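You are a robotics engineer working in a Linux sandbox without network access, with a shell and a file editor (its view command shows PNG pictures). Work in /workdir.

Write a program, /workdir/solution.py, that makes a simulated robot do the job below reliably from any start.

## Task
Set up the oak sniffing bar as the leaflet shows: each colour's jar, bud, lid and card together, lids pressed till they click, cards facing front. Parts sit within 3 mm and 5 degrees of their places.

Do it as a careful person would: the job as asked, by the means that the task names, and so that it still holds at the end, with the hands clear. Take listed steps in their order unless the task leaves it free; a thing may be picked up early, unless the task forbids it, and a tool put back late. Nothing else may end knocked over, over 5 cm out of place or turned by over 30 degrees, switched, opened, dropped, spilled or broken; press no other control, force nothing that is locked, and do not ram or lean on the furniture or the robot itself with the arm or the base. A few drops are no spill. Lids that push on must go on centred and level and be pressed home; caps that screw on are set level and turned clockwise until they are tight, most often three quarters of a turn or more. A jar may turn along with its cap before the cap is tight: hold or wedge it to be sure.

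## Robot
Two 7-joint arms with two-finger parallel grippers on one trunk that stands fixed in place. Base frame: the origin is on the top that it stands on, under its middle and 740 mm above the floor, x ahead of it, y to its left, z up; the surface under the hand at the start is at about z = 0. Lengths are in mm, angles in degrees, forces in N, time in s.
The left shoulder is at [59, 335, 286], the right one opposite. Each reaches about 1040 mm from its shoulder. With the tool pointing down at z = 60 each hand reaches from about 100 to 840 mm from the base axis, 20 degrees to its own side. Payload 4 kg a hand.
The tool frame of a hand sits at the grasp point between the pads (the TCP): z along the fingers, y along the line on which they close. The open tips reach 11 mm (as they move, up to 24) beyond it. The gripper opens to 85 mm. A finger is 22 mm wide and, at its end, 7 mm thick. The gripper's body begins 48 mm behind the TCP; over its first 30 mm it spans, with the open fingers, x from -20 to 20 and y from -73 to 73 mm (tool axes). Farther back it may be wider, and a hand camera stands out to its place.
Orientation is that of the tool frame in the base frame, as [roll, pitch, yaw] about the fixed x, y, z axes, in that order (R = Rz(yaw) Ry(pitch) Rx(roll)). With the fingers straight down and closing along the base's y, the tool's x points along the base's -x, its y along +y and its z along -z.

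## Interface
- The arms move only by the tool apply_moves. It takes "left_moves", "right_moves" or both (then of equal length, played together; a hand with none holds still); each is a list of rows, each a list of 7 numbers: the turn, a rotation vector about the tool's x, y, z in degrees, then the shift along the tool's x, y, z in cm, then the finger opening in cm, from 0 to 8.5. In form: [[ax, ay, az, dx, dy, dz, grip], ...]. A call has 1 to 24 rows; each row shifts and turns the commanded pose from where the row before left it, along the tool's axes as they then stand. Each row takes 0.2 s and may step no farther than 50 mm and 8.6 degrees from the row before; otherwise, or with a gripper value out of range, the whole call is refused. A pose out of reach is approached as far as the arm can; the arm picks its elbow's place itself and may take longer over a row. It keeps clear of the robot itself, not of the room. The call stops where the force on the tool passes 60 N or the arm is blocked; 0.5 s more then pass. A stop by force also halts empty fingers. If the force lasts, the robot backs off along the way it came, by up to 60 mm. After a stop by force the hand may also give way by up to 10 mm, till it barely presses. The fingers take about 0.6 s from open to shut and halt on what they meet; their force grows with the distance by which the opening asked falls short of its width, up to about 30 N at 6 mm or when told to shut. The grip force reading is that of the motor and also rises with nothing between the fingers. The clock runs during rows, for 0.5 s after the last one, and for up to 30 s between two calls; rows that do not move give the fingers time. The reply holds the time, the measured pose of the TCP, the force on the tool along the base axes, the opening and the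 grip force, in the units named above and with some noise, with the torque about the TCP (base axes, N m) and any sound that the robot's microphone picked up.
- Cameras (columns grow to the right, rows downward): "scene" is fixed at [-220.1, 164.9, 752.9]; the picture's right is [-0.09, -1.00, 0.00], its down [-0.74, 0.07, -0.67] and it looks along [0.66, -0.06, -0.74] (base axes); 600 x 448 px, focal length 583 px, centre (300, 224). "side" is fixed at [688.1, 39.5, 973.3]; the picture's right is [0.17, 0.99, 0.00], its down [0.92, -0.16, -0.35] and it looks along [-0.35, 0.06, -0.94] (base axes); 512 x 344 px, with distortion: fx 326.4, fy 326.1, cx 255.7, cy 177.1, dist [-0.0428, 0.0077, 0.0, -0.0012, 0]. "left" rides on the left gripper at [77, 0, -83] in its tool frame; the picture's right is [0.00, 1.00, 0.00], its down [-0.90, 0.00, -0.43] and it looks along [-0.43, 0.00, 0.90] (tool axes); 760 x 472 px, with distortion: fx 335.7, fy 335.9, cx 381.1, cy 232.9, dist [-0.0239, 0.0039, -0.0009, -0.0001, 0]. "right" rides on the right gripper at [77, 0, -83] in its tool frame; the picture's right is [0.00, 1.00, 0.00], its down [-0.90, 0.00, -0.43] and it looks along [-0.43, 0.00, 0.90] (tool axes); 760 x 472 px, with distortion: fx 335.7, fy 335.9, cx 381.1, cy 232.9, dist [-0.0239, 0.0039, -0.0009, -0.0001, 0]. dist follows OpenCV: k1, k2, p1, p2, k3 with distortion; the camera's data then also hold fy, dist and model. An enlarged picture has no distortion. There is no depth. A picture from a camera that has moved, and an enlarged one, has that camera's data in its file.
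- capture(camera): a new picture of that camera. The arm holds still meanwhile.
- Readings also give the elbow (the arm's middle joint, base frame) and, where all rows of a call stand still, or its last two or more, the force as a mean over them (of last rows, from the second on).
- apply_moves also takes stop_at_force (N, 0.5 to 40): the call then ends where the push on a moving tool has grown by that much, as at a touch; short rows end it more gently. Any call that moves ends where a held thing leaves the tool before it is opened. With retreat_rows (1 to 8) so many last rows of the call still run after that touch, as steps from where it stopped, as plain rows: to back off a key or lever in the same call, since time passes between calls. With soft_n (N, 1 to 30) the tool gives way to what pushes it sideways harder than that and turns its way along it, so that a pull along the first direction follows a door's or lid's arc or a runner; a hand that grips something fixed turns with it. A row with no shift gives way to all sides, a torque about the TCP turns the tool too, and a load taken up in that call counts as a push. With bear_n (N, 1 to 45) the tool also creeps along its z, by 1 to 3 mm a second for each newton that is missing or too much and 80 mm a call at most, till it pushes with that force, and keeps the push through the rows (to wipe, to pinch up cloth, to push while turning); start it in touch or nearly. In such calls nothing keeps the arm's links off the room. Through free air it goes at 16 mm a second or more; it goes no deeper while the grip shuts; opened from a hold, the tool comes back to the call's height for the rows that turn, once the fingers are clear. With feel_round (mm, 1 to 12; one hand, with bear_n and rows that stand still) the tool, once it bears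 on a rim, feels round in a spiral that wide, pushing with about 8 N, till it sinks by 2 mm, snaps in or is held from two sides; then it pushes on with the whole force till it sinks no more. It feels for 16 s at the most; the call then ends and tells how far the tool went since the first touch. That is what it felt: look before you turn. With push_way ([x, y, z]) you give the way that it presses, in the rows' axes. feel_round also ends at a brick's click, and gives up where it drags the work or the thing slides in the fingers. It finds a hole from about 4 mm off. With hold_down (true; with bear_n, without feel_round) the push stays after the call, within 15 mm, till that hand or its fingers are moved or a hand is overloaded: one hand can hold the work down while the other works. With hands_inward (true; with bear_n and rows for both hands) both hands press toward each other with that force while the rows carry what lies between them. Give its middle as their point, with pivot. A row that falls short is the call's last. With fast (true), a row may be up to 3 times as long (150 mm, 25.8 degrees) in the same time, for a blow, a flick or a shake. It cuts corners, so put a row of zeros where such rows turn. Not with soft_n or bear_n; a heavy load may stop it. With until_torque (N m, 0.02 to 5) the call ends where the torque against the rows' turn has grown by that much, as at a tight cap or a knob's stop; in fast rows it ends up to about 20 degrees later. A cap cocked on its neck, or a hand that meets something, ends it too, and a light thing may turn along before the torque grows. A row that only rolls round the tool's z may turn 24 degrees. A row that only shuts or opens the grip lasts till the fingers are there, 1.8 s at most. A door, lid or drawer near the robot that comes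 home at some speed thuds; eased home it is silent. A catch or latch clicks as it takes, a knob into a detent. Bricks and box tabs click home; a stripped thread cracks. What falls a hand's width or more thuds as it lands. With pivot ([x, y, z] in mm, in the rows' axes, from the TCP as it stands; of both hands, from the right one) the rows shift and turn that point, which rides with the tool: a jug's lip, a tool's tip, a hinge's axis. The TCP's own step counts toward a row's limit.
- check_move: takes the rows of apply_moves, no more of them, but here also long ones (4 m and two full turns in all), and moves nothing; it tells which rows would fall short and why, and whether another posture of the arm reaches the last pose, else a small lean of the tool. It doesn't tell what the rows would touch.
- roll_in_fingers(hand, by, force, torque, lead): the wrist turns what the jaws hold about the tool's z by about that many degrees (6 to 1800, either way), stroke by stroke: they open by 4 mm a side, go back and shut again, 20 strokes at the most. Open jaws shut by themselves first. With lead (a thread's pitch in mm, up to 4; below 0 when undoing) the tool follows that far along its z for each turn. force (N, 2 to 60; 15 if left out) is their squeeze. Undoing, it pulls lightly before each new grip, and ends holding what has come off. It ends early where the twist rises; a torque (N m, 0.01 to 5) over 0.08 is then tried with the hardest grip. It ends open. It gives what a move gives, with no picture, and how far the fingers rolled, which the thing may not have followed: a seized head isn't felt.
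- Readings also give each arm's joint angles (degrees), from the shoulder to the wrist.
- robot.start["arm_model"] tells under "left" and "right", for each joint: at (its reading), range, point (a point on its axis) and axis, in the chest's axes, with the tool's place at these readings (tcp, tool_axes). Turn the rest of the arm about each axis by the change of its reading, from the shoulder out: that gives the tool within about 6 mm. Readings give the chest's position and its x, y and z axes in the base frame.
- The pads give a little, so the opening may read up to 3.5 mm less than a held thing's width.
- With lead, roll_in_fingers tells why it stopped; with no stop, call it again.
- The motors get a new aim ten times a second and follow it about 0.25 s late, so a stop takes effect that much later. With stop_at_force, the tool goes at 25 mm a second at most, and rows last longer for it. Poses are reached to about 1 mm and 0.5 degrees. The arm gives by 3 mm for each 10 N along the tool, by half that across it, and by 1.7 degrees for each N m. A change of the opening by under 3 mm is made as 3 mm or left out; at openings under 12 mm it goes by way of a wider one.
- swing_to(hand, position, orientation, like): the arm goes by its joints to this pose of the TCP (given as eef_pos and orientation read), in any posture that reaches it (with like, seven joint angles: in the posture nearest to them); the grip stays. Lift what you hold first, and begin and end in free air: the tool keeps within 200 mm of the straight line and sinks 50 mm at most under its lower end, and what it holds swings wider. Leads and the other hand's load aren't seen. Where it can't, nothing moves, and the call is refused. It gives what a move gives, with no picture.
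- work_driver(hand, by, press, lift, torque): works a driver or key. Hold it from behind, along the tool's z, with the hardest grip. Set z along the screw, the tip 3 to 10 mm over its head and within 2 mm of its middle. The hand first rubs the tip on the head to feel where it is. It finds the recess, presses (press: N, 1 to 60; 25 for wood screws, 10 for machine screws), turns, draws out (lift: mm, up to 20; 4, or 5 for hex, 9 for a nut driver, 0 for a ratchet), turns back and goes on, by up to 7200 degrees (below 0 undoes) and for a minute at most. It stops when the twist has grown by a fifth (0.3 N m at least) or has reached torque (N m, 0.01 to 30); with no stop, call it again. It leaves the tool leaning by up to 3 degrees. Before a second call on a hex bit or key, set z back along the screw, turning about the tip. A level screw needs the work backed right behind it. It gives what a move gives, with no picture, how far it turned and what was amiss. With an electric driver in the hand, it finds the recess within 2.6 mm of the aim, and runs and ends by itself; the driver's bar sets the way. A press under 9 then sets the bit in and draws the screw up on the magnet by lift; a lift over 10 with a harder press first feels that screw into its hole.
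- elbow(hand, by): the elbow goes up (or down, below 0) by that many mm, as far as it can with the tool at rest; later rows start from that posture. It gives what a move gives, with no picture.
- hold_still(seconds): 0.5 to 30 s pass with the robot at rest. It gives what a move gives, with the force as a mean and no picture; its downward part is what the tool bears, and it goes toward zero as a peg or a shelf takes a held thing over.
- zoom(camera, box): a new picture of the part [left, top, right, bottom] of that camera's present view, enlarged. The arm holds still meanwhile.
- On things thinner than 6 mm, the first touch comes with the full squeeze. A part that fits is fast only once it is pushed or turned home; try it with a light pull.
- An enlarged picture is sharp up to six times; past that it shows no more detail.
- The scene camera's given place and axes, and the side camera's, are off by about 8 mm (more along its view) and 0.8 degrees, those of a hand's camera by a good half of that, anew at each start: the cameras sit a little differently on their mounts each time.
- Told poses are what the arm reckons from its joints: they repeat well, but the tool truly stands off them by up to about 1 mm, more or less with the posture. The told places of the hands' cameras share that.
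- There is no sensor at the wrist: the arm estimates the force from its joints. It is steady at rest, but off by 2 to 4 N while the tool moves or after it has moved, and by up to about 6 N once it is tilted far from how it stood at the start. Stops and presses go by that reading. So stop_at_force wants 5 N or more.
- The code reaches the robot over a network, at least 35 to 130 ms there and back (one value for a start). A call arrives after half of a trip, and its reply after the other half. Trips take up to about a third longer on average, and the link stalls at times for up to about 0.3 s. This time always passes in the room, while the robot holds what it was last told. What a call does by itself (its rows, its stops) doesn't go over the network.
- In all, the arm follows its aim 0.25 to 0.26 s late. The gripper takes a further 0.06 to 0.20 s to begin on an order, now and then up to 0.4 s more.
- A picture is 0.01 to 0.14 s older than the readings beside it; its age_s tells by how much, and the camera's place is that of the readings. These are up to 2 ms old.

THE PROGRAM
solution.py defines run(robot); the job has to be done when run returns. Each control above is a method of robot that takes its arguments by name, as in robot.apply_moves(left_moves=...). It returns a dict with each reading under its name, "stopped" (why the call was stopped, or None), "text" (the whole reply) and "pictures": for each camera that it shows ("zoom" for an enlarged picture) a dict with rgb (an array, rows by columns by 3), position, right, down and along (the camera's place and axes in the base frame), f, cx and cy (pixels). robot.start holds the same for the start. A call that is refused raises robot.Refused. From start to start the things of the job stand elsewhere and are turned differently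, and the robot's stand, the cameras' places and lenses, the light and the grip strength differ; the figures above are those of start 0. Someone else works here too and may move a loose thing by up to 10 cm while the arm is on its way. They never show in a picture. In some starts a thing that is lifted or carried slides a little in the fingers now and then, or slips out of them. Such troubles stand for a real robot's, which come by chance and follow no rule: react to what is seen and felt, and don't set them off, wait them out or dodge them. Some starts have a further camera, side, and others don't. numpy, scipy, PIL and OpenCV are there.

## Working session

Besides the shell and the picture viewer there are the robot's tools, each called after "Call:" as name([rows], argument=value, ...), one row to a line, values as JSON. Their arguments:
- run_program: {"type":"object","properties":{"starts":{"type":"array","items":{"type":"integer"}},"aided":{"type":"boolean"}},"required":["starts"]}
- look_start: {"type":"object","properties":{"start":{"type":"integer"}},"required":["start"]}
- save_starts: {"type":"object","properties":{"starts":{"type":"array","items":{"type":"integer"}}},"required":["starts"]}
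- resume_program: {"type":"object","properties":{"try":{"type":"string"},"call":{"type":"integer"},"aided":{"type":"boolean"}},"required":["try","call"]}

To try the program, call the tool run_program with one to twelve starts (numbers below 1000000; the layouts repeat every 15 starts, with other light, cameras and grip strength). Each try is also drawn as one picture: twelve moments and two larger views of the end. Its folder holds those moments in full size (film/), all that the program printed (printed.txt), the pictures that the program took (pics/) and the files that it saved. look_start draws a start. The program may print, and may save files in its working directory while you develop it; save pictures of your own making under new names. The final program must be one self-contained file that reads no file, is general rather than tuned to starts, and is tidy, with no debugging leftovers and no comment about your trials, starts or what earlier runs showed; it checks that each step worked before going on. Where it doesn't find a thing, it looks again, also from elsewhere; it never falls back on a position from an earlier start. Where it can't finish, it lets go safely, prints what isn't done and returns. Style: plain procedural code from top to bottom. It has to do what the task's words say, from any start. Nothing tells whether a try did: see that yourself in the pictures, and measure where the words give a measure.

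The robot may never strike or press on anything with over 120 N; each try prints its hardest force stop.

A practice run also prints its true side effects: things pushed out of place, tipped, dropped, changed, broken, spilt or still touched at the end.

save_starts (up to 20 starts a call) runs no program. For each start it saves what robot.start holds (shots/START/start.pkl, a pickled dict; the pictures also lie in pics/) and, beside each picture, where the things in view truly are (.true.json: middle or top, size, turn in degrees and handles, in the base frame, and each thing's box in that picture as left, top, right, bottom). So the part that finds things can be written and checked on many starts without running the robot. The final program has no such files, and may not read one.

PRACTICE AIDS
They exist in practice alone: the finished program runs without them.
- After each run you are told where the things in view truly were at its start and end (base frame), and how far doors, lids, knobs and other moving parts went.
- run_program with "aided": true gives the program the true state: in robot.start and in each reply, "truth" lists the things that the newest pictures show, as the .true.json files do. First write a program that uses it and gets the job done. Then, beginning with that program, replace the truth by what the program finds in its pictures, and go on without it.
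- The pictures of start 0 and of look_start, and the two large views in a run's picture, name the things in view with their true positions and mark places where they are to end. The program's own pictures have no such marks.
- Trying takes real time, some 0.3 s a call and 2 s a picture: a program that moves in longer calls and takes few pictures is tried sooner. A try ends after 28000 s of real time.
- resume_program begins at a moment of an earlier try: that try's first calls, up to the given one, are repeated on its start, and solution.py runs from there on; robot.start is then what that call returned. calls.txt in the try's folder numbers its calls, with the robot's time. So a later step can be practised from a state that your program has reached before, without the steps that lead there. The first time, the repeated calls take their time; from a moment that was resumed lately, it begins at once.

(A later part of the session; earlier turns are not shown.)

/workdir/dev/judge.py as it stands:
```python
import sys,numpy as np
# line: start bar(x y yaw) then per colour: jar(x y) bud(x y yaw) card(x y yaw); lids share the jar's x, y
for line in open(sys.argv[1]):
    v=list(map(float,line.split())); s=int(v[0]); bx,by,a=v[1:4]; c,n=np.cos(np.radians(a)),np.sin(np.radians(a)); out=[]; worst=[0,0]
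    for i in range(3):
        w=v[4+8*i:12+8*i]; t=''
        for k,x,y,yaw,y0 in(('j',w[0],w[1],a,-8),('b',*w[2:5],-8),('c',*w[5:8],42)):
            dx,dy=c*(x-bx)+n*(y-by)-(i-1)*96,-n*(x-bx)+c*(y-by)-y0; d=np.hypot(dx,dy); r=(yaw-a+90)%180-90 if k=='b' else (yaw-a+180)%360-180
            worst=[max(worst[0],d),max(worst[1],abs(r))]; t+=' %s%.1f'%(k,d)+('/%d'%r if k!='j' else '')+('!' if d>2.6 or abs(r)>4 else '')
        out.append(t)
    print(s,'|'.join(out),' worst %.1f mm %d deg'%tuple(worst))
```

Call:
run_program(starts=[126,127,128,129,130,131,132,133,134,135,136,137])

```text
start 126: the program ran to its end; ended at 864 s after 660 calls; force stops 0; side effects: none; picture: runs/112_start126/film.png
truly, at the start (base frame, mm): oak jar bar middle [342.0, -66.0, 14.0], turned -50.0 degrees; green sniffing jar middle [16.0, 133.0, 26.0], turned -60.0 degrees; green bud middle [423.0, -354.0, 14.0], turned 38.0 degrees; green name card middle [567.0, -270.0, 63.0], turned -58.0 degrees; orange sniffing jar middle [141.0, 97.0, 26.0], turned -78.0 degrees; orange bud middle [352.0, -290.0, 14.0], turned 52.0 degrees; orange name card middle [599.0, -249.0, 63.0], turned -58.0 degrees; purple sniffing jar middle [77.0, -125.0, 26.0], turned -6.0 degrees; purple bud middle [387.0, -322.0, 14.0], turned 66.0 degrees; purple name card middle [535.0, -290.0, 63.0], turned -58.0 degrees; green lens lid middle [303.0, 240.0, 8.0], turned -63.0 degrees; orange lens lid middle [213.0, 181.0, 8.0], turned -69.0 degrees; purple lens lid middle [182.0, 319.0, 8.0], turned -29.0 degrees; leaflet middle [550.0, 85.0, 133.0], turned -36.0 degrees; sample tray middle [387.0, -322.0, 4.0], turned -42.0 degrees; card holder middle [566.0, -270.0, 13.0],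 turned -58.0 degrees
truly, at the end (base frame, mm): oak jar bar middle [342.0, -66.0, 14.0], turned -50.0 degrees; green sniffing jar middle [274.0, 3.0, 41.0], turned -110.0 degrees; green bud middle [274.0, 3.0, 45.0], turned -50.0 degrees; green name card middle [312.0, 34.0, 73.0], turned -50.0 degrees; orange sniffing jar middle [335.0, -71.0, 41.0], turned -116.0 degrees; orange bud middle [335.0, -71.0, 45.0], turned -48.0 degrees; orange name card middle [375.0, -38.0, 73.0], turned -50.0 degrees; purple sniffing jar middle [398.0, -145.0, 41.0], turned 3.0 degrees; purple bud middle [397.0, -146.0, 45.0], turned -51.0 degrees; purple name card middle [437.0, -112.0, 73.0], turned -50.0 degrees; green lens lid middle [274.0, 3.0, 69.0], turned -112.0 degrees; orange lens lid middle [335.0, -71.0, 69.0], turned -104.0 degrees; purple lens lid middle [398.0, -145.0, 69.0], turned -63.0 degrees
Trouble with the purple bud: it slips out of the fingers

start 127: the program ran to its end; ended at 937 s after 824 calls; force stops 0; side effects: none; picture: runs/112_start127/film.png
truly, at the start (base frame, mm): oak jar bar middle [442.0, 55.0, 14.0], turned -76.0 degrees; green sniffing jar middle [206.0, 356.0, 26.0], turned -114.0 degrees; green bud middle [259.0, -323.0, 14.0], turned -6.0 degrees; green name card middle [500.0, -216.0, 63.0], turned -76.0 degrees; orange sniffing jar middle [403.0, 293.0, 26.0], turned -96.0 degrees; orange bud middle [252.0, -228.0, 14.0], turned 8.0 degrees; orange name card middle [537.0, -207.0, 63.0], turned -76.0 degrees; purple sniffing jar middle [292.0, 244.0, 26.0], turned -84.0 degrees; purple bud middle [255.0, -275.0, 14.0], turned 22.0 degrees; purple name card middle [463.0, -225.0, 63.0], turned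 -76.0 degrees; green lens lid middle [491.0, 287.0, 8.0], turned -85.0 degrees; orange lens lid middle [348.0, 370.0, 8.0], turned -76.0 degrees; purple lens lid middle [552.0, 377.0, 8.0], turned -113.0 degrees; card holder middle [499.0, -216.0, 13.0], turned -76.0 degrees; leaflet middle [695.0, 92.0, 133.0], turned -87.0 degrees; sample tray middle [255.0, -276.0, 4.0], turned -86.0 degrees
truly, at the end (base frame, mm): oak jar bar middle [442.0, 55.0, 14.0], turned -76.0 degrees; green sniffing jar middle [412.0, 146.0, 41.0], turned 170.0 degrees; green bud middle [412.0, 147.0, 45.0], turned -77.0 degrees; green name card middle [461.0, 159.0, 73.0], turned -76.0 degrees; orange sniffing jar middle [435.0, 54.0, 41.0], turned 42.0 degrees; orange bud middle [435.0, 54.0, 45.0], turned -77.0 degrees; orange name card middle [484.0, 66.0, 73.0], turned -76.0 degrees; purple sniffing jar middle [458.0, -40.0, 41.0], turned -95.0 degrees; purple bud middle [456.0, -40.0, 45.0], turned -78.0 degrees; purple name card middle [507.0, -28.0, 73.0], turned -76.0 degrees; green lens lid middle [412.0, 146.0, 69.0], turned -87.0 degrees; orange lens lid middle [435.0, 54.0, 69.0], turned -107.0 degrees; purple lens lid middle [458.0, -40.0, 69.0], turned -84.0 degrees; stock carton middle [400.0, -670.0, 45.0], turned -93.0 degrees
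Trouble with the green bud: it slips out of the fingers

start 128: the program ran to its end; ended at 929 s after 647 calls; force stops 0; side effects: none; picture: runs/112_start128/film.png
truly, at the start (base frame, mm): oak jar bar middle [292.0, -77.0, 14.0], turned -37.0 degrees; green sniffing jar middle [2.0, 148.0, 26.0], turned -65.0 degrees; green bud middle [388.0, -388.0, 14.0], turned 32.0 degrees; green name card middle [525.0, -196.0, 63.0], turned -51.0 degrees; orange sniffing jar middle [144.0, 124.0, 26.0], turned -32.0 degrees; orange bud middle [324.0, -317.0, 14.0], turned 46.0 degrees; orange name card middle [554.0, -172.0, 63.0], turned -51.0 degrees; purple sniffing jar middle [37.0, -88.0, 26.0], turned -38.0 degrees; purple bud middle [356.0, -353.0, 14.0], turned 60.0 degrees; purple name card middle [495.0, -219.0, 63.0], turned -51.0 degrees; green lens lid middle [234.0, 192.0, 8.0], turned -53.0 degrees; orange lens lid middle [64.0, 91.0, 8.0], turned -52.0 degrees; purple lens lid middle [75.0, 203.0, 8.0], turned -27.0 degrees; leaflet middle [520.0, 172.0, 133.0], turned -51.0 degrees; card holder middle [524.0, -196.0, 13.0], turned -51.0 degrees; sample tray middle [356.0, -353.0, 4.0], turned -48.0 degrees
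truly, at the end (base frame, mm): oak jar bar middle [292.0, -77.0, 14.0], turned -37.0 degrees; green sniffing jar middle [210.0, -26.0, 41.0], turned 139.0 degrees; green bud middle [208.0, -26.0, 45.0], turned -37.0 degrees; green name card middle [241.0, 15.0, 73.0], turned -37.0 degrees; orange sniffing jar middle [287.0, -83.0, 41.0], turned -129.0 degrees; orange bud middle [287.0, -84.0, 45.0], turned -37.0 degrees; orange name card middle [319.0, -43.0, 73.0], turned -37.0 degrees; purple sniffing jar middle [365.0, -141.0, 41.0], turned -123.0 degrees; purple bud middle [365.0, -140.0, 45.0], turned -38.0 degrees; purple name card middle [395.0, -100.0, 73.0], turned -37.0 degrees; green lens lid middle [210.0, -26.0, 69.0], turned -64.0 degrees; orange lens lid middle [287.0, -83.0, 69.0], turned -91.0 degrees; purple lens lid middle [365.0, -141.0, 69.0], turned -64.0 degrees
Trouble with the green card: it has slipped out of the fingers

start 129: the program ran to its end; ended at 903 s after 648 calls; force stops 0; side effects: none; picture: runs/112_start129/film.png
truly, at the start (base frame, mm): oak jar bar middle [360.0, -47.0, 14.0], turned -48.0 degrees; green sniffing jar middle [54.0, 110.0, 26.0], turned -51.0 degrees; green bud middle [476.0, -345.0, 14.0], turned 47.0 degrees; green name card middle [560.0, -210.0, 63.0], turned -51.0 degrees; orange sniffing jar middle [179.0, 91.0, 26.0], turned -41.0 degrees; orange bud middle [395.0, -293.0, 14.0], turned 61.0 degrees; orange name card middle [589.0, -186.0, 63.0], turned -51.0 degrees; purple sniffing jar middle [134.0, -54.0, 26.0], turned -52.0 degrees; purple bud middle [436.0, -319.0, 14.0], turned 75.0 degrees; purple name card middle [530.0, -234.0, 63.0], turned -51.0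 degrees; green lens lid middle [247.0, 203.0, 8.0], turned -49.0 degrees; orange lens lid middle [123.0, 156.0, 8.0], turned -65.0 degrees; purple lens lid middle [191.0, 319.0, 8.0], turned -23.0 degrees; leaflet middle [550.0, 138.0, 133.0], turned -49.0 degrees; card holder middle [559.0, -211.0, 13.0], turned -51.0 degrees; sample tray middle [435.0, -319.0, 4.0], turned -33.0 degrees
truly, at the end (base frame, mm): oak jar bar middle [360.0, -47.0, 14.0], turned -48.0 degrees; green sniffing jar middle [289.0, 20.0, 41.0], turned -38.0 degrees; green bud middle [290.0, 20.0, 45.0], turned -49.0 degrees; green name card middle [327.0, 53.0, 73.0], turned -48.0 degrees; orange sniffing jar middle [354.0, -52.0, 41.0], turned -87.0 degrees; orange bud middle [355.0, -53.0, 45.0], turned -48.0 degrees; orange name card middle [392.0, -18.0, 73.0], turned -48.0 degrees; purple sniffing jar middle [419.0, -123.0, 41.0], turned -91.0 degrees; purple bud middle [419.0, -123.0, 45.0], turned -48.0 degrees; purple name card middle [456.0, -88.0, 73.0], turned -48.0 degrees; green lens lid middle [289.0, 20.0, 69.0], turned -157.0 degrees; orange lens lid middle [354.0, -52.0, 69.0], turned -97.0 degrees; purple lens lid middle [419.0, -123.0, 69.0], turned -56.0 degrees
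Trouble with the purple jar: it has slipped out of the fingers
Trouble with the green bud: it slips out of the fingers

start 130: the program ran to its end; ended at 894 s after 658 calls; force stops 0; side effects: none; picture: runs/112_start130/film.png
truly, at the start (base frame, mm): oak jar bar middle [359.0, -45.0, 14.0], turned -31.0 degrees; green sniffing jar middle [-19.0, 131.0, 26.0], turned -64.0 degrees; green bud middle [320.0, -353.0, 14.0], turned 28.0 degrees; green name card middle [573.0, -264.0, 63.0], turned -50.0 degrees; orange sniffing jar middle [157.0, 79.0, 26.0], turned -41.0 degrees; orange bud middle [260.0, -278.0, 14.0], turned 42.0 degrees; orange name card middle [602.0, -239.0, 63.0], turned -50.0 degrees; purple sniffing jar middle [121.0, -120.0, 26.0], turned -25.0 degrees; purple bud middle [290.0, -316.0, 14.0], turned 56.0 degrees; purple name card middle [544.0, -288.0, 63.0], turned -50.0 degrees; green lens lid middle [225.0, 128.0, 8.0], turned -56.0 degrees; orange lens lid middle [69.0, 187.0, 8.0], turned -73.0 degrees; purple lens lid middle [311.0, 246.0, 8.0], turned -66.0 degrees; leaflet middle [555.0, 82.0, 133.0], turned -45.0 degrees; card holder middle [572.0, -264.0, 13.0], turned -50.0 degrees; sample tray middle [290.0, -316.0, 4.0], turned -52.0 degrees
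truly, at the end (base frame, mm): oak jar bar middle [359.0, -45.0, 14.0], turned -31.0 degrees; green sniffing jar middle [273.0, -3.0, 41.0], turned 161.0 degrees; green bud middle [273.0, -3.0, 45.0], turned -30.0 degrees; green name card middle [299.0, 41.0, 73.0], turned -31.0 degrees; orange sniffing jar middle [356.0, -51.0, 41.0], turned -131.0 degrees; orange bud middle [356.0, -52.0, 45.0], turned -31.0 degrees; orange name card middle [381.0, -8.0, 73.0], turned -31.0 degrees; purple sniffing jar middle [438.0, -101.0, 41.0], turned -56.0 degrees; purple bud middle [438.0, -102.0, 45.0], turned -30.0 degrees; purple name card middle [464.0, -57.0, 73.0], turned -31.0 degrees; green lens lid middle [273.0, -3.0, 69.0], turned -56.0 degrees; orange lens lid middle [356.0, -51.0, 69.0], turned -73.0 degrees; purple lens lid middle [438.0, -101.0, 69.0], turned 124.0 degrees
Trouble with the green bud: it slips out of the fingers
Trouble with the green lid: it has slipped out of the fingers

start 131: the program ran to its end; ended at 822 s after 594 calls; force stops 0; side effects: none; picture: runs/112_start131/film.png
truly, at the start (base frame, mm): oak jar bar middle [350.0, -74.0, 14.0], turned -51.0 degrees; green sniffing jar middle [78.0, 55.0, 26.0], turned -20.0 degrees; green bud middle [479.0, -392.0, 14.0], turned 8.0 degrees; green name card middle [539.0, -210.0, 63.0], turned -46.0 degrees; orange sniffing jar middle [199.0, 56.0, 26.0], turned -47.0 degrees; orange bud middle [449.0, -300.0, 14.0], turned 22.0 degrees; orange name card middle [566.0, -183.0, 63.0], turned -46.0 degrees; purple sniffing jar middle [107.0, -86.0, 26.0], turned -36.0 degrees; purple bud middle [464.0, -346.0, 14.0], turned 36.0 degrees; purple name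 card middle [511.0, -237.0, 63.0], turned -46.0 degrees; green lens lid middle [295.0, 169.0, 8.0], turned -64.0 degrees; orange lens lid middle [126.0, 166.0, 8.0], turned -46.0 degrees; purple lens lid middle [201.0, 246.0, 8.0], turned -23.0 degrees; sample tray middle [463.0, -346.0, 4.0], turned -72.0 degrees; card holder middle [538.0, -211.0, 13.0], turned -46.0 degrees; leaflet middle [576.0, 22.0, 133.0], turned -38.0 degrees
truly, at the end (base frame, mm): oak jar bar middle [350.0, -74.0, 14.0], turned -51.0 degrees; green sniffing jar middle [284.0, -3.0, 41.0], turned -71.0 degrees; green bud middle [283.0, -5.0, 45.0], turned -51.0 degrees; green name card middle [324.0, 28.0, 73.0], turned -51.0 degrees; orange sniffing jar middle [344.0, -78.0, 41.0], turned -97.0 degrees; orange bud middle [342.0, -79.0, 45.0], turned -51.0 degrees; orange name card middle [383.0, -47.0, 73.0], turned -52.0 degrees; purple sniffing jar middle [404.0, -153.0, 41.0], turned -103.0 degrees; purple bud middle [403.0, -154.0, 45.0], turned -52.0 degrees; purple name card middle [443.0, -122.0, 73.0], turned -51.0 degrees; green lens lid middle [284.0, -3.0, 69.0], turned -86.0 degrees; orange lens lid middle [344.0, -78.0, 69.0], turned -98.0 degrees; purple lens lid middle [404.0, -153.0, 69.0], turned -74.0 degrees

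start 132: the program ran to its end; ended at 851 s after 594 calls; force stops 0; side effects: none; picture: runs/112_start132/film.png
truly, at the start (base frame, mm): oak jar bar middle [361.0, -114.0, 14.0], turned -36.0 degrees; green sniffing jar middle [79.0, -85.0, 26.0], turned -8.0 degrees; green bud middle [543.0, -400.0, 14.0], turned 29.0 degrees; green name card middle [594.0, -282.0, 63.0], turned -48.0 degrees; orange sniffing jar middle [185.0, 56.0, 26.0], turned -37.0 degrees; orange bud middle [483.0, -325.0, 14.0], turned 43.0 degrees; orange name card middle [623.0, -257.0, 63.0], turned -48.0 degrees; purple sniffing jar middle [154.0, -33.0, 26.0], turned -39.0 degrees; purple bud middle [513.0, -362.0, 14.0], turned 57.0 degrees; purple name card middle [566.0, -307.0, 63.0], turned -48.0 degrees; green lens lid middle [265.0, 129.0, 8.0], turned -40.0 degrees; orange lens lid middle [66.0, 112.0, 8.0], turned -43.0 degrees; purple lens lid middle [134.0, 160.0, 8.0], turned -63.0 degrees; leaflet middle [588.0, 43.0, 133.0], turned -55.0 degrees; sample tray middle [513.0, -363.0, 4.0], turned -51.0 degrees; card holder middle [594.0, -283.0, 13.0], turned -48.0 degrees
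truly, at the end (base frame, mm): oak jar bar middle [361.0, -114.0, 14.0], turned -36.0 degrees; green sniffing jar middle [279.0, -63.0, 41.0], turned 14.0 degrees; green bud middle [278.0, -63.0, 45.0], turned -36.0 degrees; green name card middle [309.0, -22.0, 73.0], turned -36.0 degrees; orange sniffing jar middle [356.0, -120.0, 41.0], turned -58.0 degrees; orange bud middle [356.0, -121.0, 45.0], turned -36.0 degrees; orange name card middle [386.0, -78.0, 73.0], turned -36.0 degrees; purple sniffing jar middle [434.0, -176.0, 41.0], turned 59.0 degrees; purple bud middle [433.0, -176.0, 45.0], turned -36.0 degrees; purple name card middle [464.0, -135.0, 73.0], turned -36.0 degrees; green lens lid middle [279.0, -63.0, 69.0], turned -60.0 degrees; orange lens lid middle [356.0, -120.0, 69.0], turned -79.0 degrees; purple lens lid middle [434.0, -176.0, 69.0], turned -159.0 degrees

start 133: the program ran to its end; ended at 824 s after 611 calls; force stops 0; side effects: none; picture: runs/112_start133/film.png
truly, at the start (base frame, mm): oak jar bar middle [296.0, -48.0, 14.0], turned -46.0 degrees; green sniffing jar middle [-10.0, 119.0, 26.0], turned -48.0 degrees; green bud middle [370.0, -366.0, 14.0], turned 49.0 degrees; green name card middle [643.0, -150.0, 63.0], turned -77.0 degrees; orange sniffing jar middle [154.0, 133.0, 26.0], turned -36.0 degrees; orange bud middle [288.0, -317.0, 14.0], turned 63.0 degrees; orange name card middle [680.0, -141.0, 63.0], turned -77.0 degrees; purple sniffing jar middle [120.0, -36.0, 26.0], turned -35.0 degrees; purple bud middle [329.0, -341.0, 14.0], turned 77.0 degrees; purple name card middle [606.0, -158.0, 63.0], turned -77.0 degrees; green lens lid middle [261.0, 213.0, 8.0], turned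 -49.0 degrees; orange lens lid middle [73.0, 225.0, 8.0], turned -50.0 degrees; purple lens lid middle [173.0, 267.0, 8.0], turned -31.0 degrees; leaflet middle [462.0, 225.0, 133.0], turned -47.0 degrees; sample tray middle [329.0, -341.0, 4.0], turned -31.0 degrees; card holder middle [642.0, -150.0, 13.0], turned -77.0 degrees
truly, at the end (base frame, mm): oak jar bar middle [296.0, -48.0, 14.0], turned -46.0 degrees; green sniffing jar middle [223.0, 17.0, 41.0], turned -63.0 degrees; green bud middle [222.0, 17.0, 45.0], turned -45.0 degrees; green name card middle [261.0, 52.0, 73.0], turned -46.0 degrees; orange sniffing jar middle [290.0, -53.0, 41.0], turned 158.0 degrees; orange bud middle [290.0, -55.0, 45.0], turned -45.0 degrees; orange name card middle [327.0, -18.0, 73.0], turned -46.0 degrees; purple sniffing jar middle [357.0, -123.0, 41.0], turned -65.0 degrees; purple bud middle [356.0, -124.0, 45.0], turned -46.0 degrees; purple name card middle [394.0, -88.0, 73.0], turned -47.0 degrees; green lens lid middle [223.0, 17.0, 69.0], turned -65.0 degrees; orange lens lid middle [290.0, -53.0, 69.0], turned 174.0 degrees; purple lens lid middle [357.0, -123.0, 69.0], turned -2.0 degrees

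start 134: the program ran to its end; ended at 907 s after 670 calls; force stops 0; side effects: none; picture: runs/112_start134/film.png
truly, at the start (base frame, mm): oak jar bar middle [371.0, -55.0, 14.0], turned -30.0 degrees; green sniffing jar middle [71.0, -68.0, 26.0], turned -7.0 degrees; green bud middle [440.0, -396.0, 14.0], turned 36.0 degrees; green name card middle [592.0, -254.0, 63.0], turned -31.0 degrees; orange sniffing jar middle [188.0, 78.0, 26.0], turned -66.0 degrees; orange bud middle [372.0, -329.0, 14.0], turned 50.0 degrees; orange name card middle [611.0, -222.0, 63.0], turned -31.0 degrees; purple sniffing jar middle [126.0, -13.0, 26.0], turned -45.0 degrees; purple bud middle [406.0, -363.0, 14.0], turned 64.0 degrees; purple name card middle [572.0, -287.0, 63.0], turned -31.0 degrees; green lens lid middle [273.0, 157.0, 8.0], turned -43.0 degrees; orange lens lid middle [60.0, 125.0, 8.0], turned -74.0 degrees; purple lens lid middle [155.0, 179.0, 8.0], turned -69.0 degrees; leaflet middle [567.0, 105.0, 133.0], turned -40.0 degrees; sample tray middle [406.0, -363.0, 4.0], turned -44.0 degrees; card holder middle [591.0, -255.0, 13.0], turned -31.0 degrees
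truly, at the end (base frame, mm): oak jar bar middle [371.0, -55.0, 14.0], turned -30.0 degrees; green sniffing jar middle [284.0, -13.0, 41.0], turned 9.0 degrees; green bud middle [284.0, -14.0, 45.0], turned -31.0 degrees; green name card middle [309.0, 31.0, 73.0], turned -30.0 degrees; orange sniffing jar middle [367.0, -61.0, 41.0], turned 8.0 degrees; orange bud middle [366.0, -64.0, 45.0], turned -29.0 degrees; orange name card middle [393.0, -18.0, 73.0], turned -30.0 degrees; purple sniffing jar middle [450.0, -110.0, 41.0], turned -139.0 degrees; purple bud middle [451.0, -111.0, 45.0], turned -31.0 degrees; purple name card middle [475.0, -66.0, 73.0], turned -30.0 degrees; green lens lid middle [284.0, -13.0, 69.0], turned -59.0 degrees; orange lens lid middle [367.0, -61.0, 69.0], turned -104.0 degrees; purple lens lid middle [450.0, -110.0, 69.0], turned -103.0 degrees

start 135: the program ran to its end; ended at 1073 s after 814 calls; force stops 0; side effects: none; picture: runs/112_start135/film.png
truly, at the start (base frame, mm): oak jar bar middle [427.0, 78.0, 14.0], turned -153.0 degrees; green sniffing jar middle [426.0, 439.0, 26.0], turned -171.0 degrees; green bud middle [125.0, 28.0, 14.0], turned -36.0 degrees; green name card middle [247.0, -126.0, 63.0], turned -124.0 degrees; orange sniffing jar middle [540.0, 270.0, 26.0], turned -126.0 degrees; orange bud middle [167.0, 114.0, 14.0], turned -22.0 degrees; orange name card middle [279.0, -147.0, 63.0], turned -124.0 degrees; purple sniffing jar middle [398.0, 336.0, 26.0], turned -161.0 degrees; purple bud middle [146.0, 71.0, 14.0], turned -8.0 degrees; purple name card middle [216.0, -105.0, 63.0], turned -124.0 degrees; green lens lid middle [660.0, 173.0, 8.0], turned -133.0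 degrees; orange lens lid middle [514.0, 365.0, 8.0], turned -129.0 degrees; purple lens lid middle [743.0, 212.0, 8.0], turned -165.0 degrees; leaflet middle [572.0, -139.0, 133.0], turned -139.0 degrees; card holder middle [246.0, -125.0, 13.0], turned -124.0 degrees; sample tray middle [146.0, 71.0, 4.0], turned -116.0 degrees
truly, at the end (base frame, mm): oak jar bar middle [427.0, 78.0, 14.0], turned -153.0 degrees; green sniffing jar middle [510.0, 128.0, 41.0], turned 109.0 degrees; green bud middle [509.0, 129.0, 45.0], turned -154.0 degrees; green name card middle [532.0, 82.0, 73.0], turned -153.0 degrees; orange sniffing jar middle [424.0, 85.0, 41.0], turned -36.0 degrees; orange bud middle [423.0, 85.0, 45.0], turned -153.0 degrees; orange name card middle [446.0, 39.0, 73.0], turned -153.0 degrees; purple sniffing jar middle [338.0, 41.0, 41.0], turned 45.0 degrees; purple bud middle [338.0, 41.0, 45.0], turned -153.0 degrees; purple name card middle [361.0, -4.0, 73.0], turned -153.0 degrees; green lens lid middle [510.0, 128.0, 69.0], turned -107.0 degrees; orange lens lid middle [424.0, 85.0, 69.0], turned -162.0 degrees; purple lens lid middle [338.0, 41.0, 69.0], turned 147.0 degrees
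Trouble with the green bud: it slips out of the fingers

start 136: the program ran to its end; ended at 764 s after 582 calls; force stops 0; side effects: none; picture: runs/112_start136/film.png
truly, at the start (base frame, mm): oak jar bar middle [340.0, -18.0, 14.0], turned -20.0 degrees; green sniffing jar middle [48.0, 102.0, 26.0], turned -55.0 degrees; green bud middle [416.0, -390.0, 14.0], turned 56.0 degrees; green name card middle [544.0, -236.0, 63.0], turned -75.0 degrees; orange sniffing jar middle [146.0, 86.0, 26.0], turned -26.0 degrees; orange bud middle [328.0, -351.0, 14.0], turned 70.0 degrees; orange name card middle [580.0, -227.0, 63.0], turned -75.0 degrees; purple sniffing jar middle [130.0, -114.0, 26.0], turned -61.0 degrees; purple bud middle [372.0, -371.0, 14.0], turned 84.0 degrees; purple name card middle [507.0, -246.0, 63.0], turned -75.0 degrees; green lens lid middle [205.0, 165.0, 8.0], turned -62.0 degrees; orange lens lid middle [112.0, 182.0, 8.0], turned -45.0 degrees; purple lens lid middle [184.0, 311.0, 8.0], turned -40.0 degrees; card holder middle [542.0, -237.0, 13.0], turned -75.0 degrees; leaflet middle [510.0, 179.0, 133.0], turned -50.0 degrees; sample tray middle [372.0, -371.0, 4.0], turned -24.0 degrees
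truly, at the end (base frame, mm): oak jar bar middle [340.0, -18.0, 14.0], turned -20.0 degrees; green sniffing jar middle [248.0, 7.0, 41.0], turned -19.0 degrees; green bud middle [248.0, 6.0, 45.0], turned -19.0 degrees; green name card middle [264.0, 55.0, 73.0], turned -19.0 degrees; orange sniffing jar middle [339.0, -25.0, 41.0], turned -104.0 degrees; orange bud middle [339.0, -25.0, 45.0], turned -20.0 degrees; orange name card middle [356.0, 23.0, 73.0], turned -20.0 degrees; purple sniffing jar middle [429.0, -57.0, 41.0], turned -65.0 degrees; purple bud middle [428.0, -57.0, 45.0], turned -21.0 degrees; purple name card middle [445.0, -9.0, 73.0], turned -20.0 degrees; green lens lid middle [248.0, 7.0, 69.0], turned -66.0 degrees; orange lens lid middle [339.0, -25.0, 69.0], turned -49.0 degrees; purple lens lid middle [429.0, -57.0, 69.0], turned -45.0 degrees

start 137: the program ran to its end; ended at 823 s after 616 calls; force stops 0; side effects: none; picture: runs/112_start137/film.png
truly, at the start (base frame, mm): oak jar bar middle [354.0, -40.0, 14.0], turned -24.0 degrees; green sniffing jar middle [17.0, 147.0, 26.0], turned -73.0 degrees; green bud middle [490.0, -410.0, 14.0], turned -3.0 degrees; green name card middle [572.0, -171.0, 63.0], turned -51.0 degrees; orange sniffing jar middle [135.0, 88.0, 26.0], turned -44.0 degrees; orange bud middle [477.0, -315.0, 14.0], turned 11.0 degrees; orange name card middle [601.0, -147.0, 63.0], turned -51.0 degrees; purple sniffing jar middle [86.0, -65.0, 26.0], turned -77.0 degrees; purple bud middle [483.0, -362.0, 14.0], turned 25.0 degrees; purple name card middle [542.0, -195.0, 63.0], turned -51.0 degrees; green lens lid middle [215.0, 190.0, 8.0], turned -72.0 degrees; orange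 lens lid middle [93.0, 190.0, 8.0], turned -38.0 degrees; purple lens lid middle [294.0, 261.0, 8.0], turned -67.0 degrees; leaflet middle [554.0, 116.0, 133.0], turned -44.0 degrees; sample tray middle [483.0, -362.0, 4.0], turned -83.0 degrees; card holder middle [571.0, -172.0, 13.0], turned -51.0 degrees
truly, at the end (base frame, mm): oak jar bar middle [354.0, -40.0, 14.0], turned -24.0 degrees; green sniffing jar middle [264.0, -8.0, 41.0], turned -96.0 degrees; green bud middle [264.0, -8.0, 45.0], turned -25.0 degrees; green name card middle [285.0, 38.0, 73.0], turned -25.0 degrees; orange sniffing jar middle [352.0, -47.0, 41.0], turned -126.0 degrees; orange bud middle [350.0, -46.0, 45.0], turned -24.0 degrees; orange name card middle [372.0, -1.0, 73.0], turned -25.0 degrees; purple sniffing jar middle [439.0, -86.0, 41.0], turned -26.0 degrees; purple bud middle [438.0, -86.0, 45.0], turned -23.0 degrees; purple name card middle [460.0, -40.0, 73.0], turned -24.0 degrees; green lens lid middle [264.0, -8.0, 69.0], turned -82.0 degrees; orange lens lid middle [352.0, -47.0, 69.0], turned -47.0 degrees; purple lens lid middle [439.0, -86.0, 69.0], turned -91.0 degrees
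Trouble with the green bud: it slips out of the fingers
```

```bash
cd /workdir; cat > dev/e112.txt <<'E'
126 342 -66 -50 274 3 274 3 -50 312 34 -50 335 -71 335 -71 -48 375 -38 -50 398 -145 397 -146 -51 437 -112 -50
127 442 55 -76 412 146 412 147 -77 461 159 -76 435 54 435 54 -77 484 66 -76 458 -40 456 -40 -78 507 -28 -76
128 292 -77 -37 210 -26 208 -26 -37 241 15 -37 287 -83 287 -84 -37 319 -43 -37 365 -141 365 -140 -38 395 -100 -37
129 360 -47 -48 289 20 290 20 -49 327 53 -48 354 -52 355 -53 -48 392 -18 -48 419 -123 419 -123 -48 456 -88 -48
130 359 -45 -31 273 -3 273 -3 -30 299 41 -31 356 -51 356 -52 -31 381 -8 -31 438 -101 438 -102 -30 464 -57 -31
131 350 -74 -51 284 -3 283 -5 -51 324 28 -51 344 -78 342 -79 -51 383 -47 -52 404 -153 403 -154 -52 443 -122 -51
132 361 -114 -36 279 -63 278 -63 -36 309 -22 -36 356 -120 356 -121 -36 386 -78 -36 434 -176 433 -176 -36 464 -135 -36
133 296 -48 -46 223 17 222 17 -45 261 52 -46 290 -53 290 -55 -45 327 -18 -46 357 -123 356 -124 -46 394 -88 -47
134 371 -55 -30 284 -13 284 -14 -31 309 31 -30 367 -61 366 -64 -29 393 -18 -30 450 -110 451 -111 -31 475 -66 -30
135 427 78 -153 510 128 509 129 -154 532 82 -153 424 85 423 85 -153 446 39 -153 338 41 338 41 -153 361 -4 -153
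136 340 -18 -20 248 7 248 6 -19 264 55 -19 339 -25 339 -25 -20 356 23 -20 429 -57 428 -57 -21 445 -9 -20
137 354 -40 -24 264 -8 264 -8 -25 285 38 -25 352 -47 350 -46 -24 372 -1 -25 439 -86 438 -86 -23 460 -40 -24
E
python3 dev/judge.py dev/e112.txt; ls runs/112_start134 runs/112_start134/film; ls runs/112_start134/pics | wc -l; ls runs/112_start134/pics | grep zoom | head -30
```

```text
126  j0.6 b0.6/0 c0.7/0| j0.9 b0.9/2 c1.3/0| j0.5 b1.4/-1 c1.2/0  worst 1.4 mm 2 deg
127  j1.0 b1.3/-1 c1.6/0| j1.2 b1.2/-1 c1.5/0| j0.5 b1.5/-2 c1.0/0  worst 1.6 mm 2 deg
128  j0.6 b2.5/0 c0.8/0| j0.4 b0.6/0 c1.8/0| j1.2 b1.6/-1 c1.6/0  worst 2.5 mm 1 deg
129  j1.3 b1.0/-1 c0.6/0| j0.4 b1.1/0 c1.2/0| j1.0 b1.0/0 c2.3/0  worst 2.3 mm 1 deg
130  j0.7 b0.7/1 c0.9/0| j1.4 b1.1/0 c1.1/0| j0.9 b1.1/1 c1.8/0  worst 1.8 mm 1 deg
131  j1.6 b0.7/0 c2.0/0| j1.1 b1.8/0 c0.7/-1| j0.7 b1.3/-1 c0.2/0  worst 2.0 mm 1 deg
132  j1.1 b1.2/0 c1.9/0| j0.6 b0.6/0 c2.0/0| j0.9 b1.3/0 c1.6/0  worst 2.0 mm 0 deg
133  j1.6 b2.2/1 c2.3/0| j0.6 b1.5/1 c1.1/0| j0.4 b1.7/0 c1.1/-1  worst 2.3 mm 1 deg
134  j0.9 b0.2/-1 c1.6/0| j0.9 b2.3/1 c1.2/0| j0.2 b1.4/-1 c0.6/0  worst 2.3 mm 1 deg
135  j1.3 b0.3/-1 c2.2/0| j0.6 b0.4/0 c1.6/0| j0.6 b0.6/0 c1.1/0  worst 2.2 mm 1 deg
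136  j1.0 b1.6/1 c0.7/1| j1.8 b1.8/0 c2.2/0| j2.0 b1.5/-1 c2.4/0  worst 2.4 mm 1 deg
137  j1.0 b1.0/-1 c1.7/-1| j1.3 b1.5/0 c1.1/-1| j0.7 b0.6/1 c1.4/0  worst 1.7 mm 1 deg
runs/112_start134:
calls.txt
film
film.png
pics
printed.txt
solution.py

runs/112_start134/film:
00_0s.png
01_51s.png
02_78s.png
03_118s.png
04_173s.png
05_216s.png
06_303s.png
07_377s.png
08_523s.png
09_719s.png
10_798s.png
11_907s.png
270
203_zoom.json
203_zoom.png
252_zoom.json
252_zoom.png
299_zoom.json
299_zoom.png
349_zoom.json
349_zoom.png
363_zoom.json
363_zoom.png
378_zoom.json
378_zoom.png
383_zoom.json
383_zoom.png
394_zoom.json
394_zoom.png
409_zoom.json
409_zoom.png
420_zoom.json
420_zoom.png
432_zoom.json
432_zoom.png
443_zoom.json
443_zoom.png
456_zoom.json
456_zoom.png
460_zoom.json
460_zoom.png
```

```bash
cd /workdir; python3 - <<'E'
from PIL import Image, ImageDraw
import glob
M=Image.new('RGB',(4*400,3*330))
for i,s in enumerate(range(126,138)):
    f=sorted(glob.glob(f'runs/112_start{s}/film/*.png'))[-1]; im=Image.open(f).convert('RGB'); w,h=im.size
    c=im.crop((int(w*.22),int(h*.2),int(w*.78),int(h*.82))).resize((400,330),Image.LANCZOS); ImageDraw.Draw(c).text((4,4),str(s),fill='red')
    M.paste(c,(i%4*400,i//4*330))
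M.save('dev/m112.png'); print(im.size)
E
```

```text
(640, 400)
```

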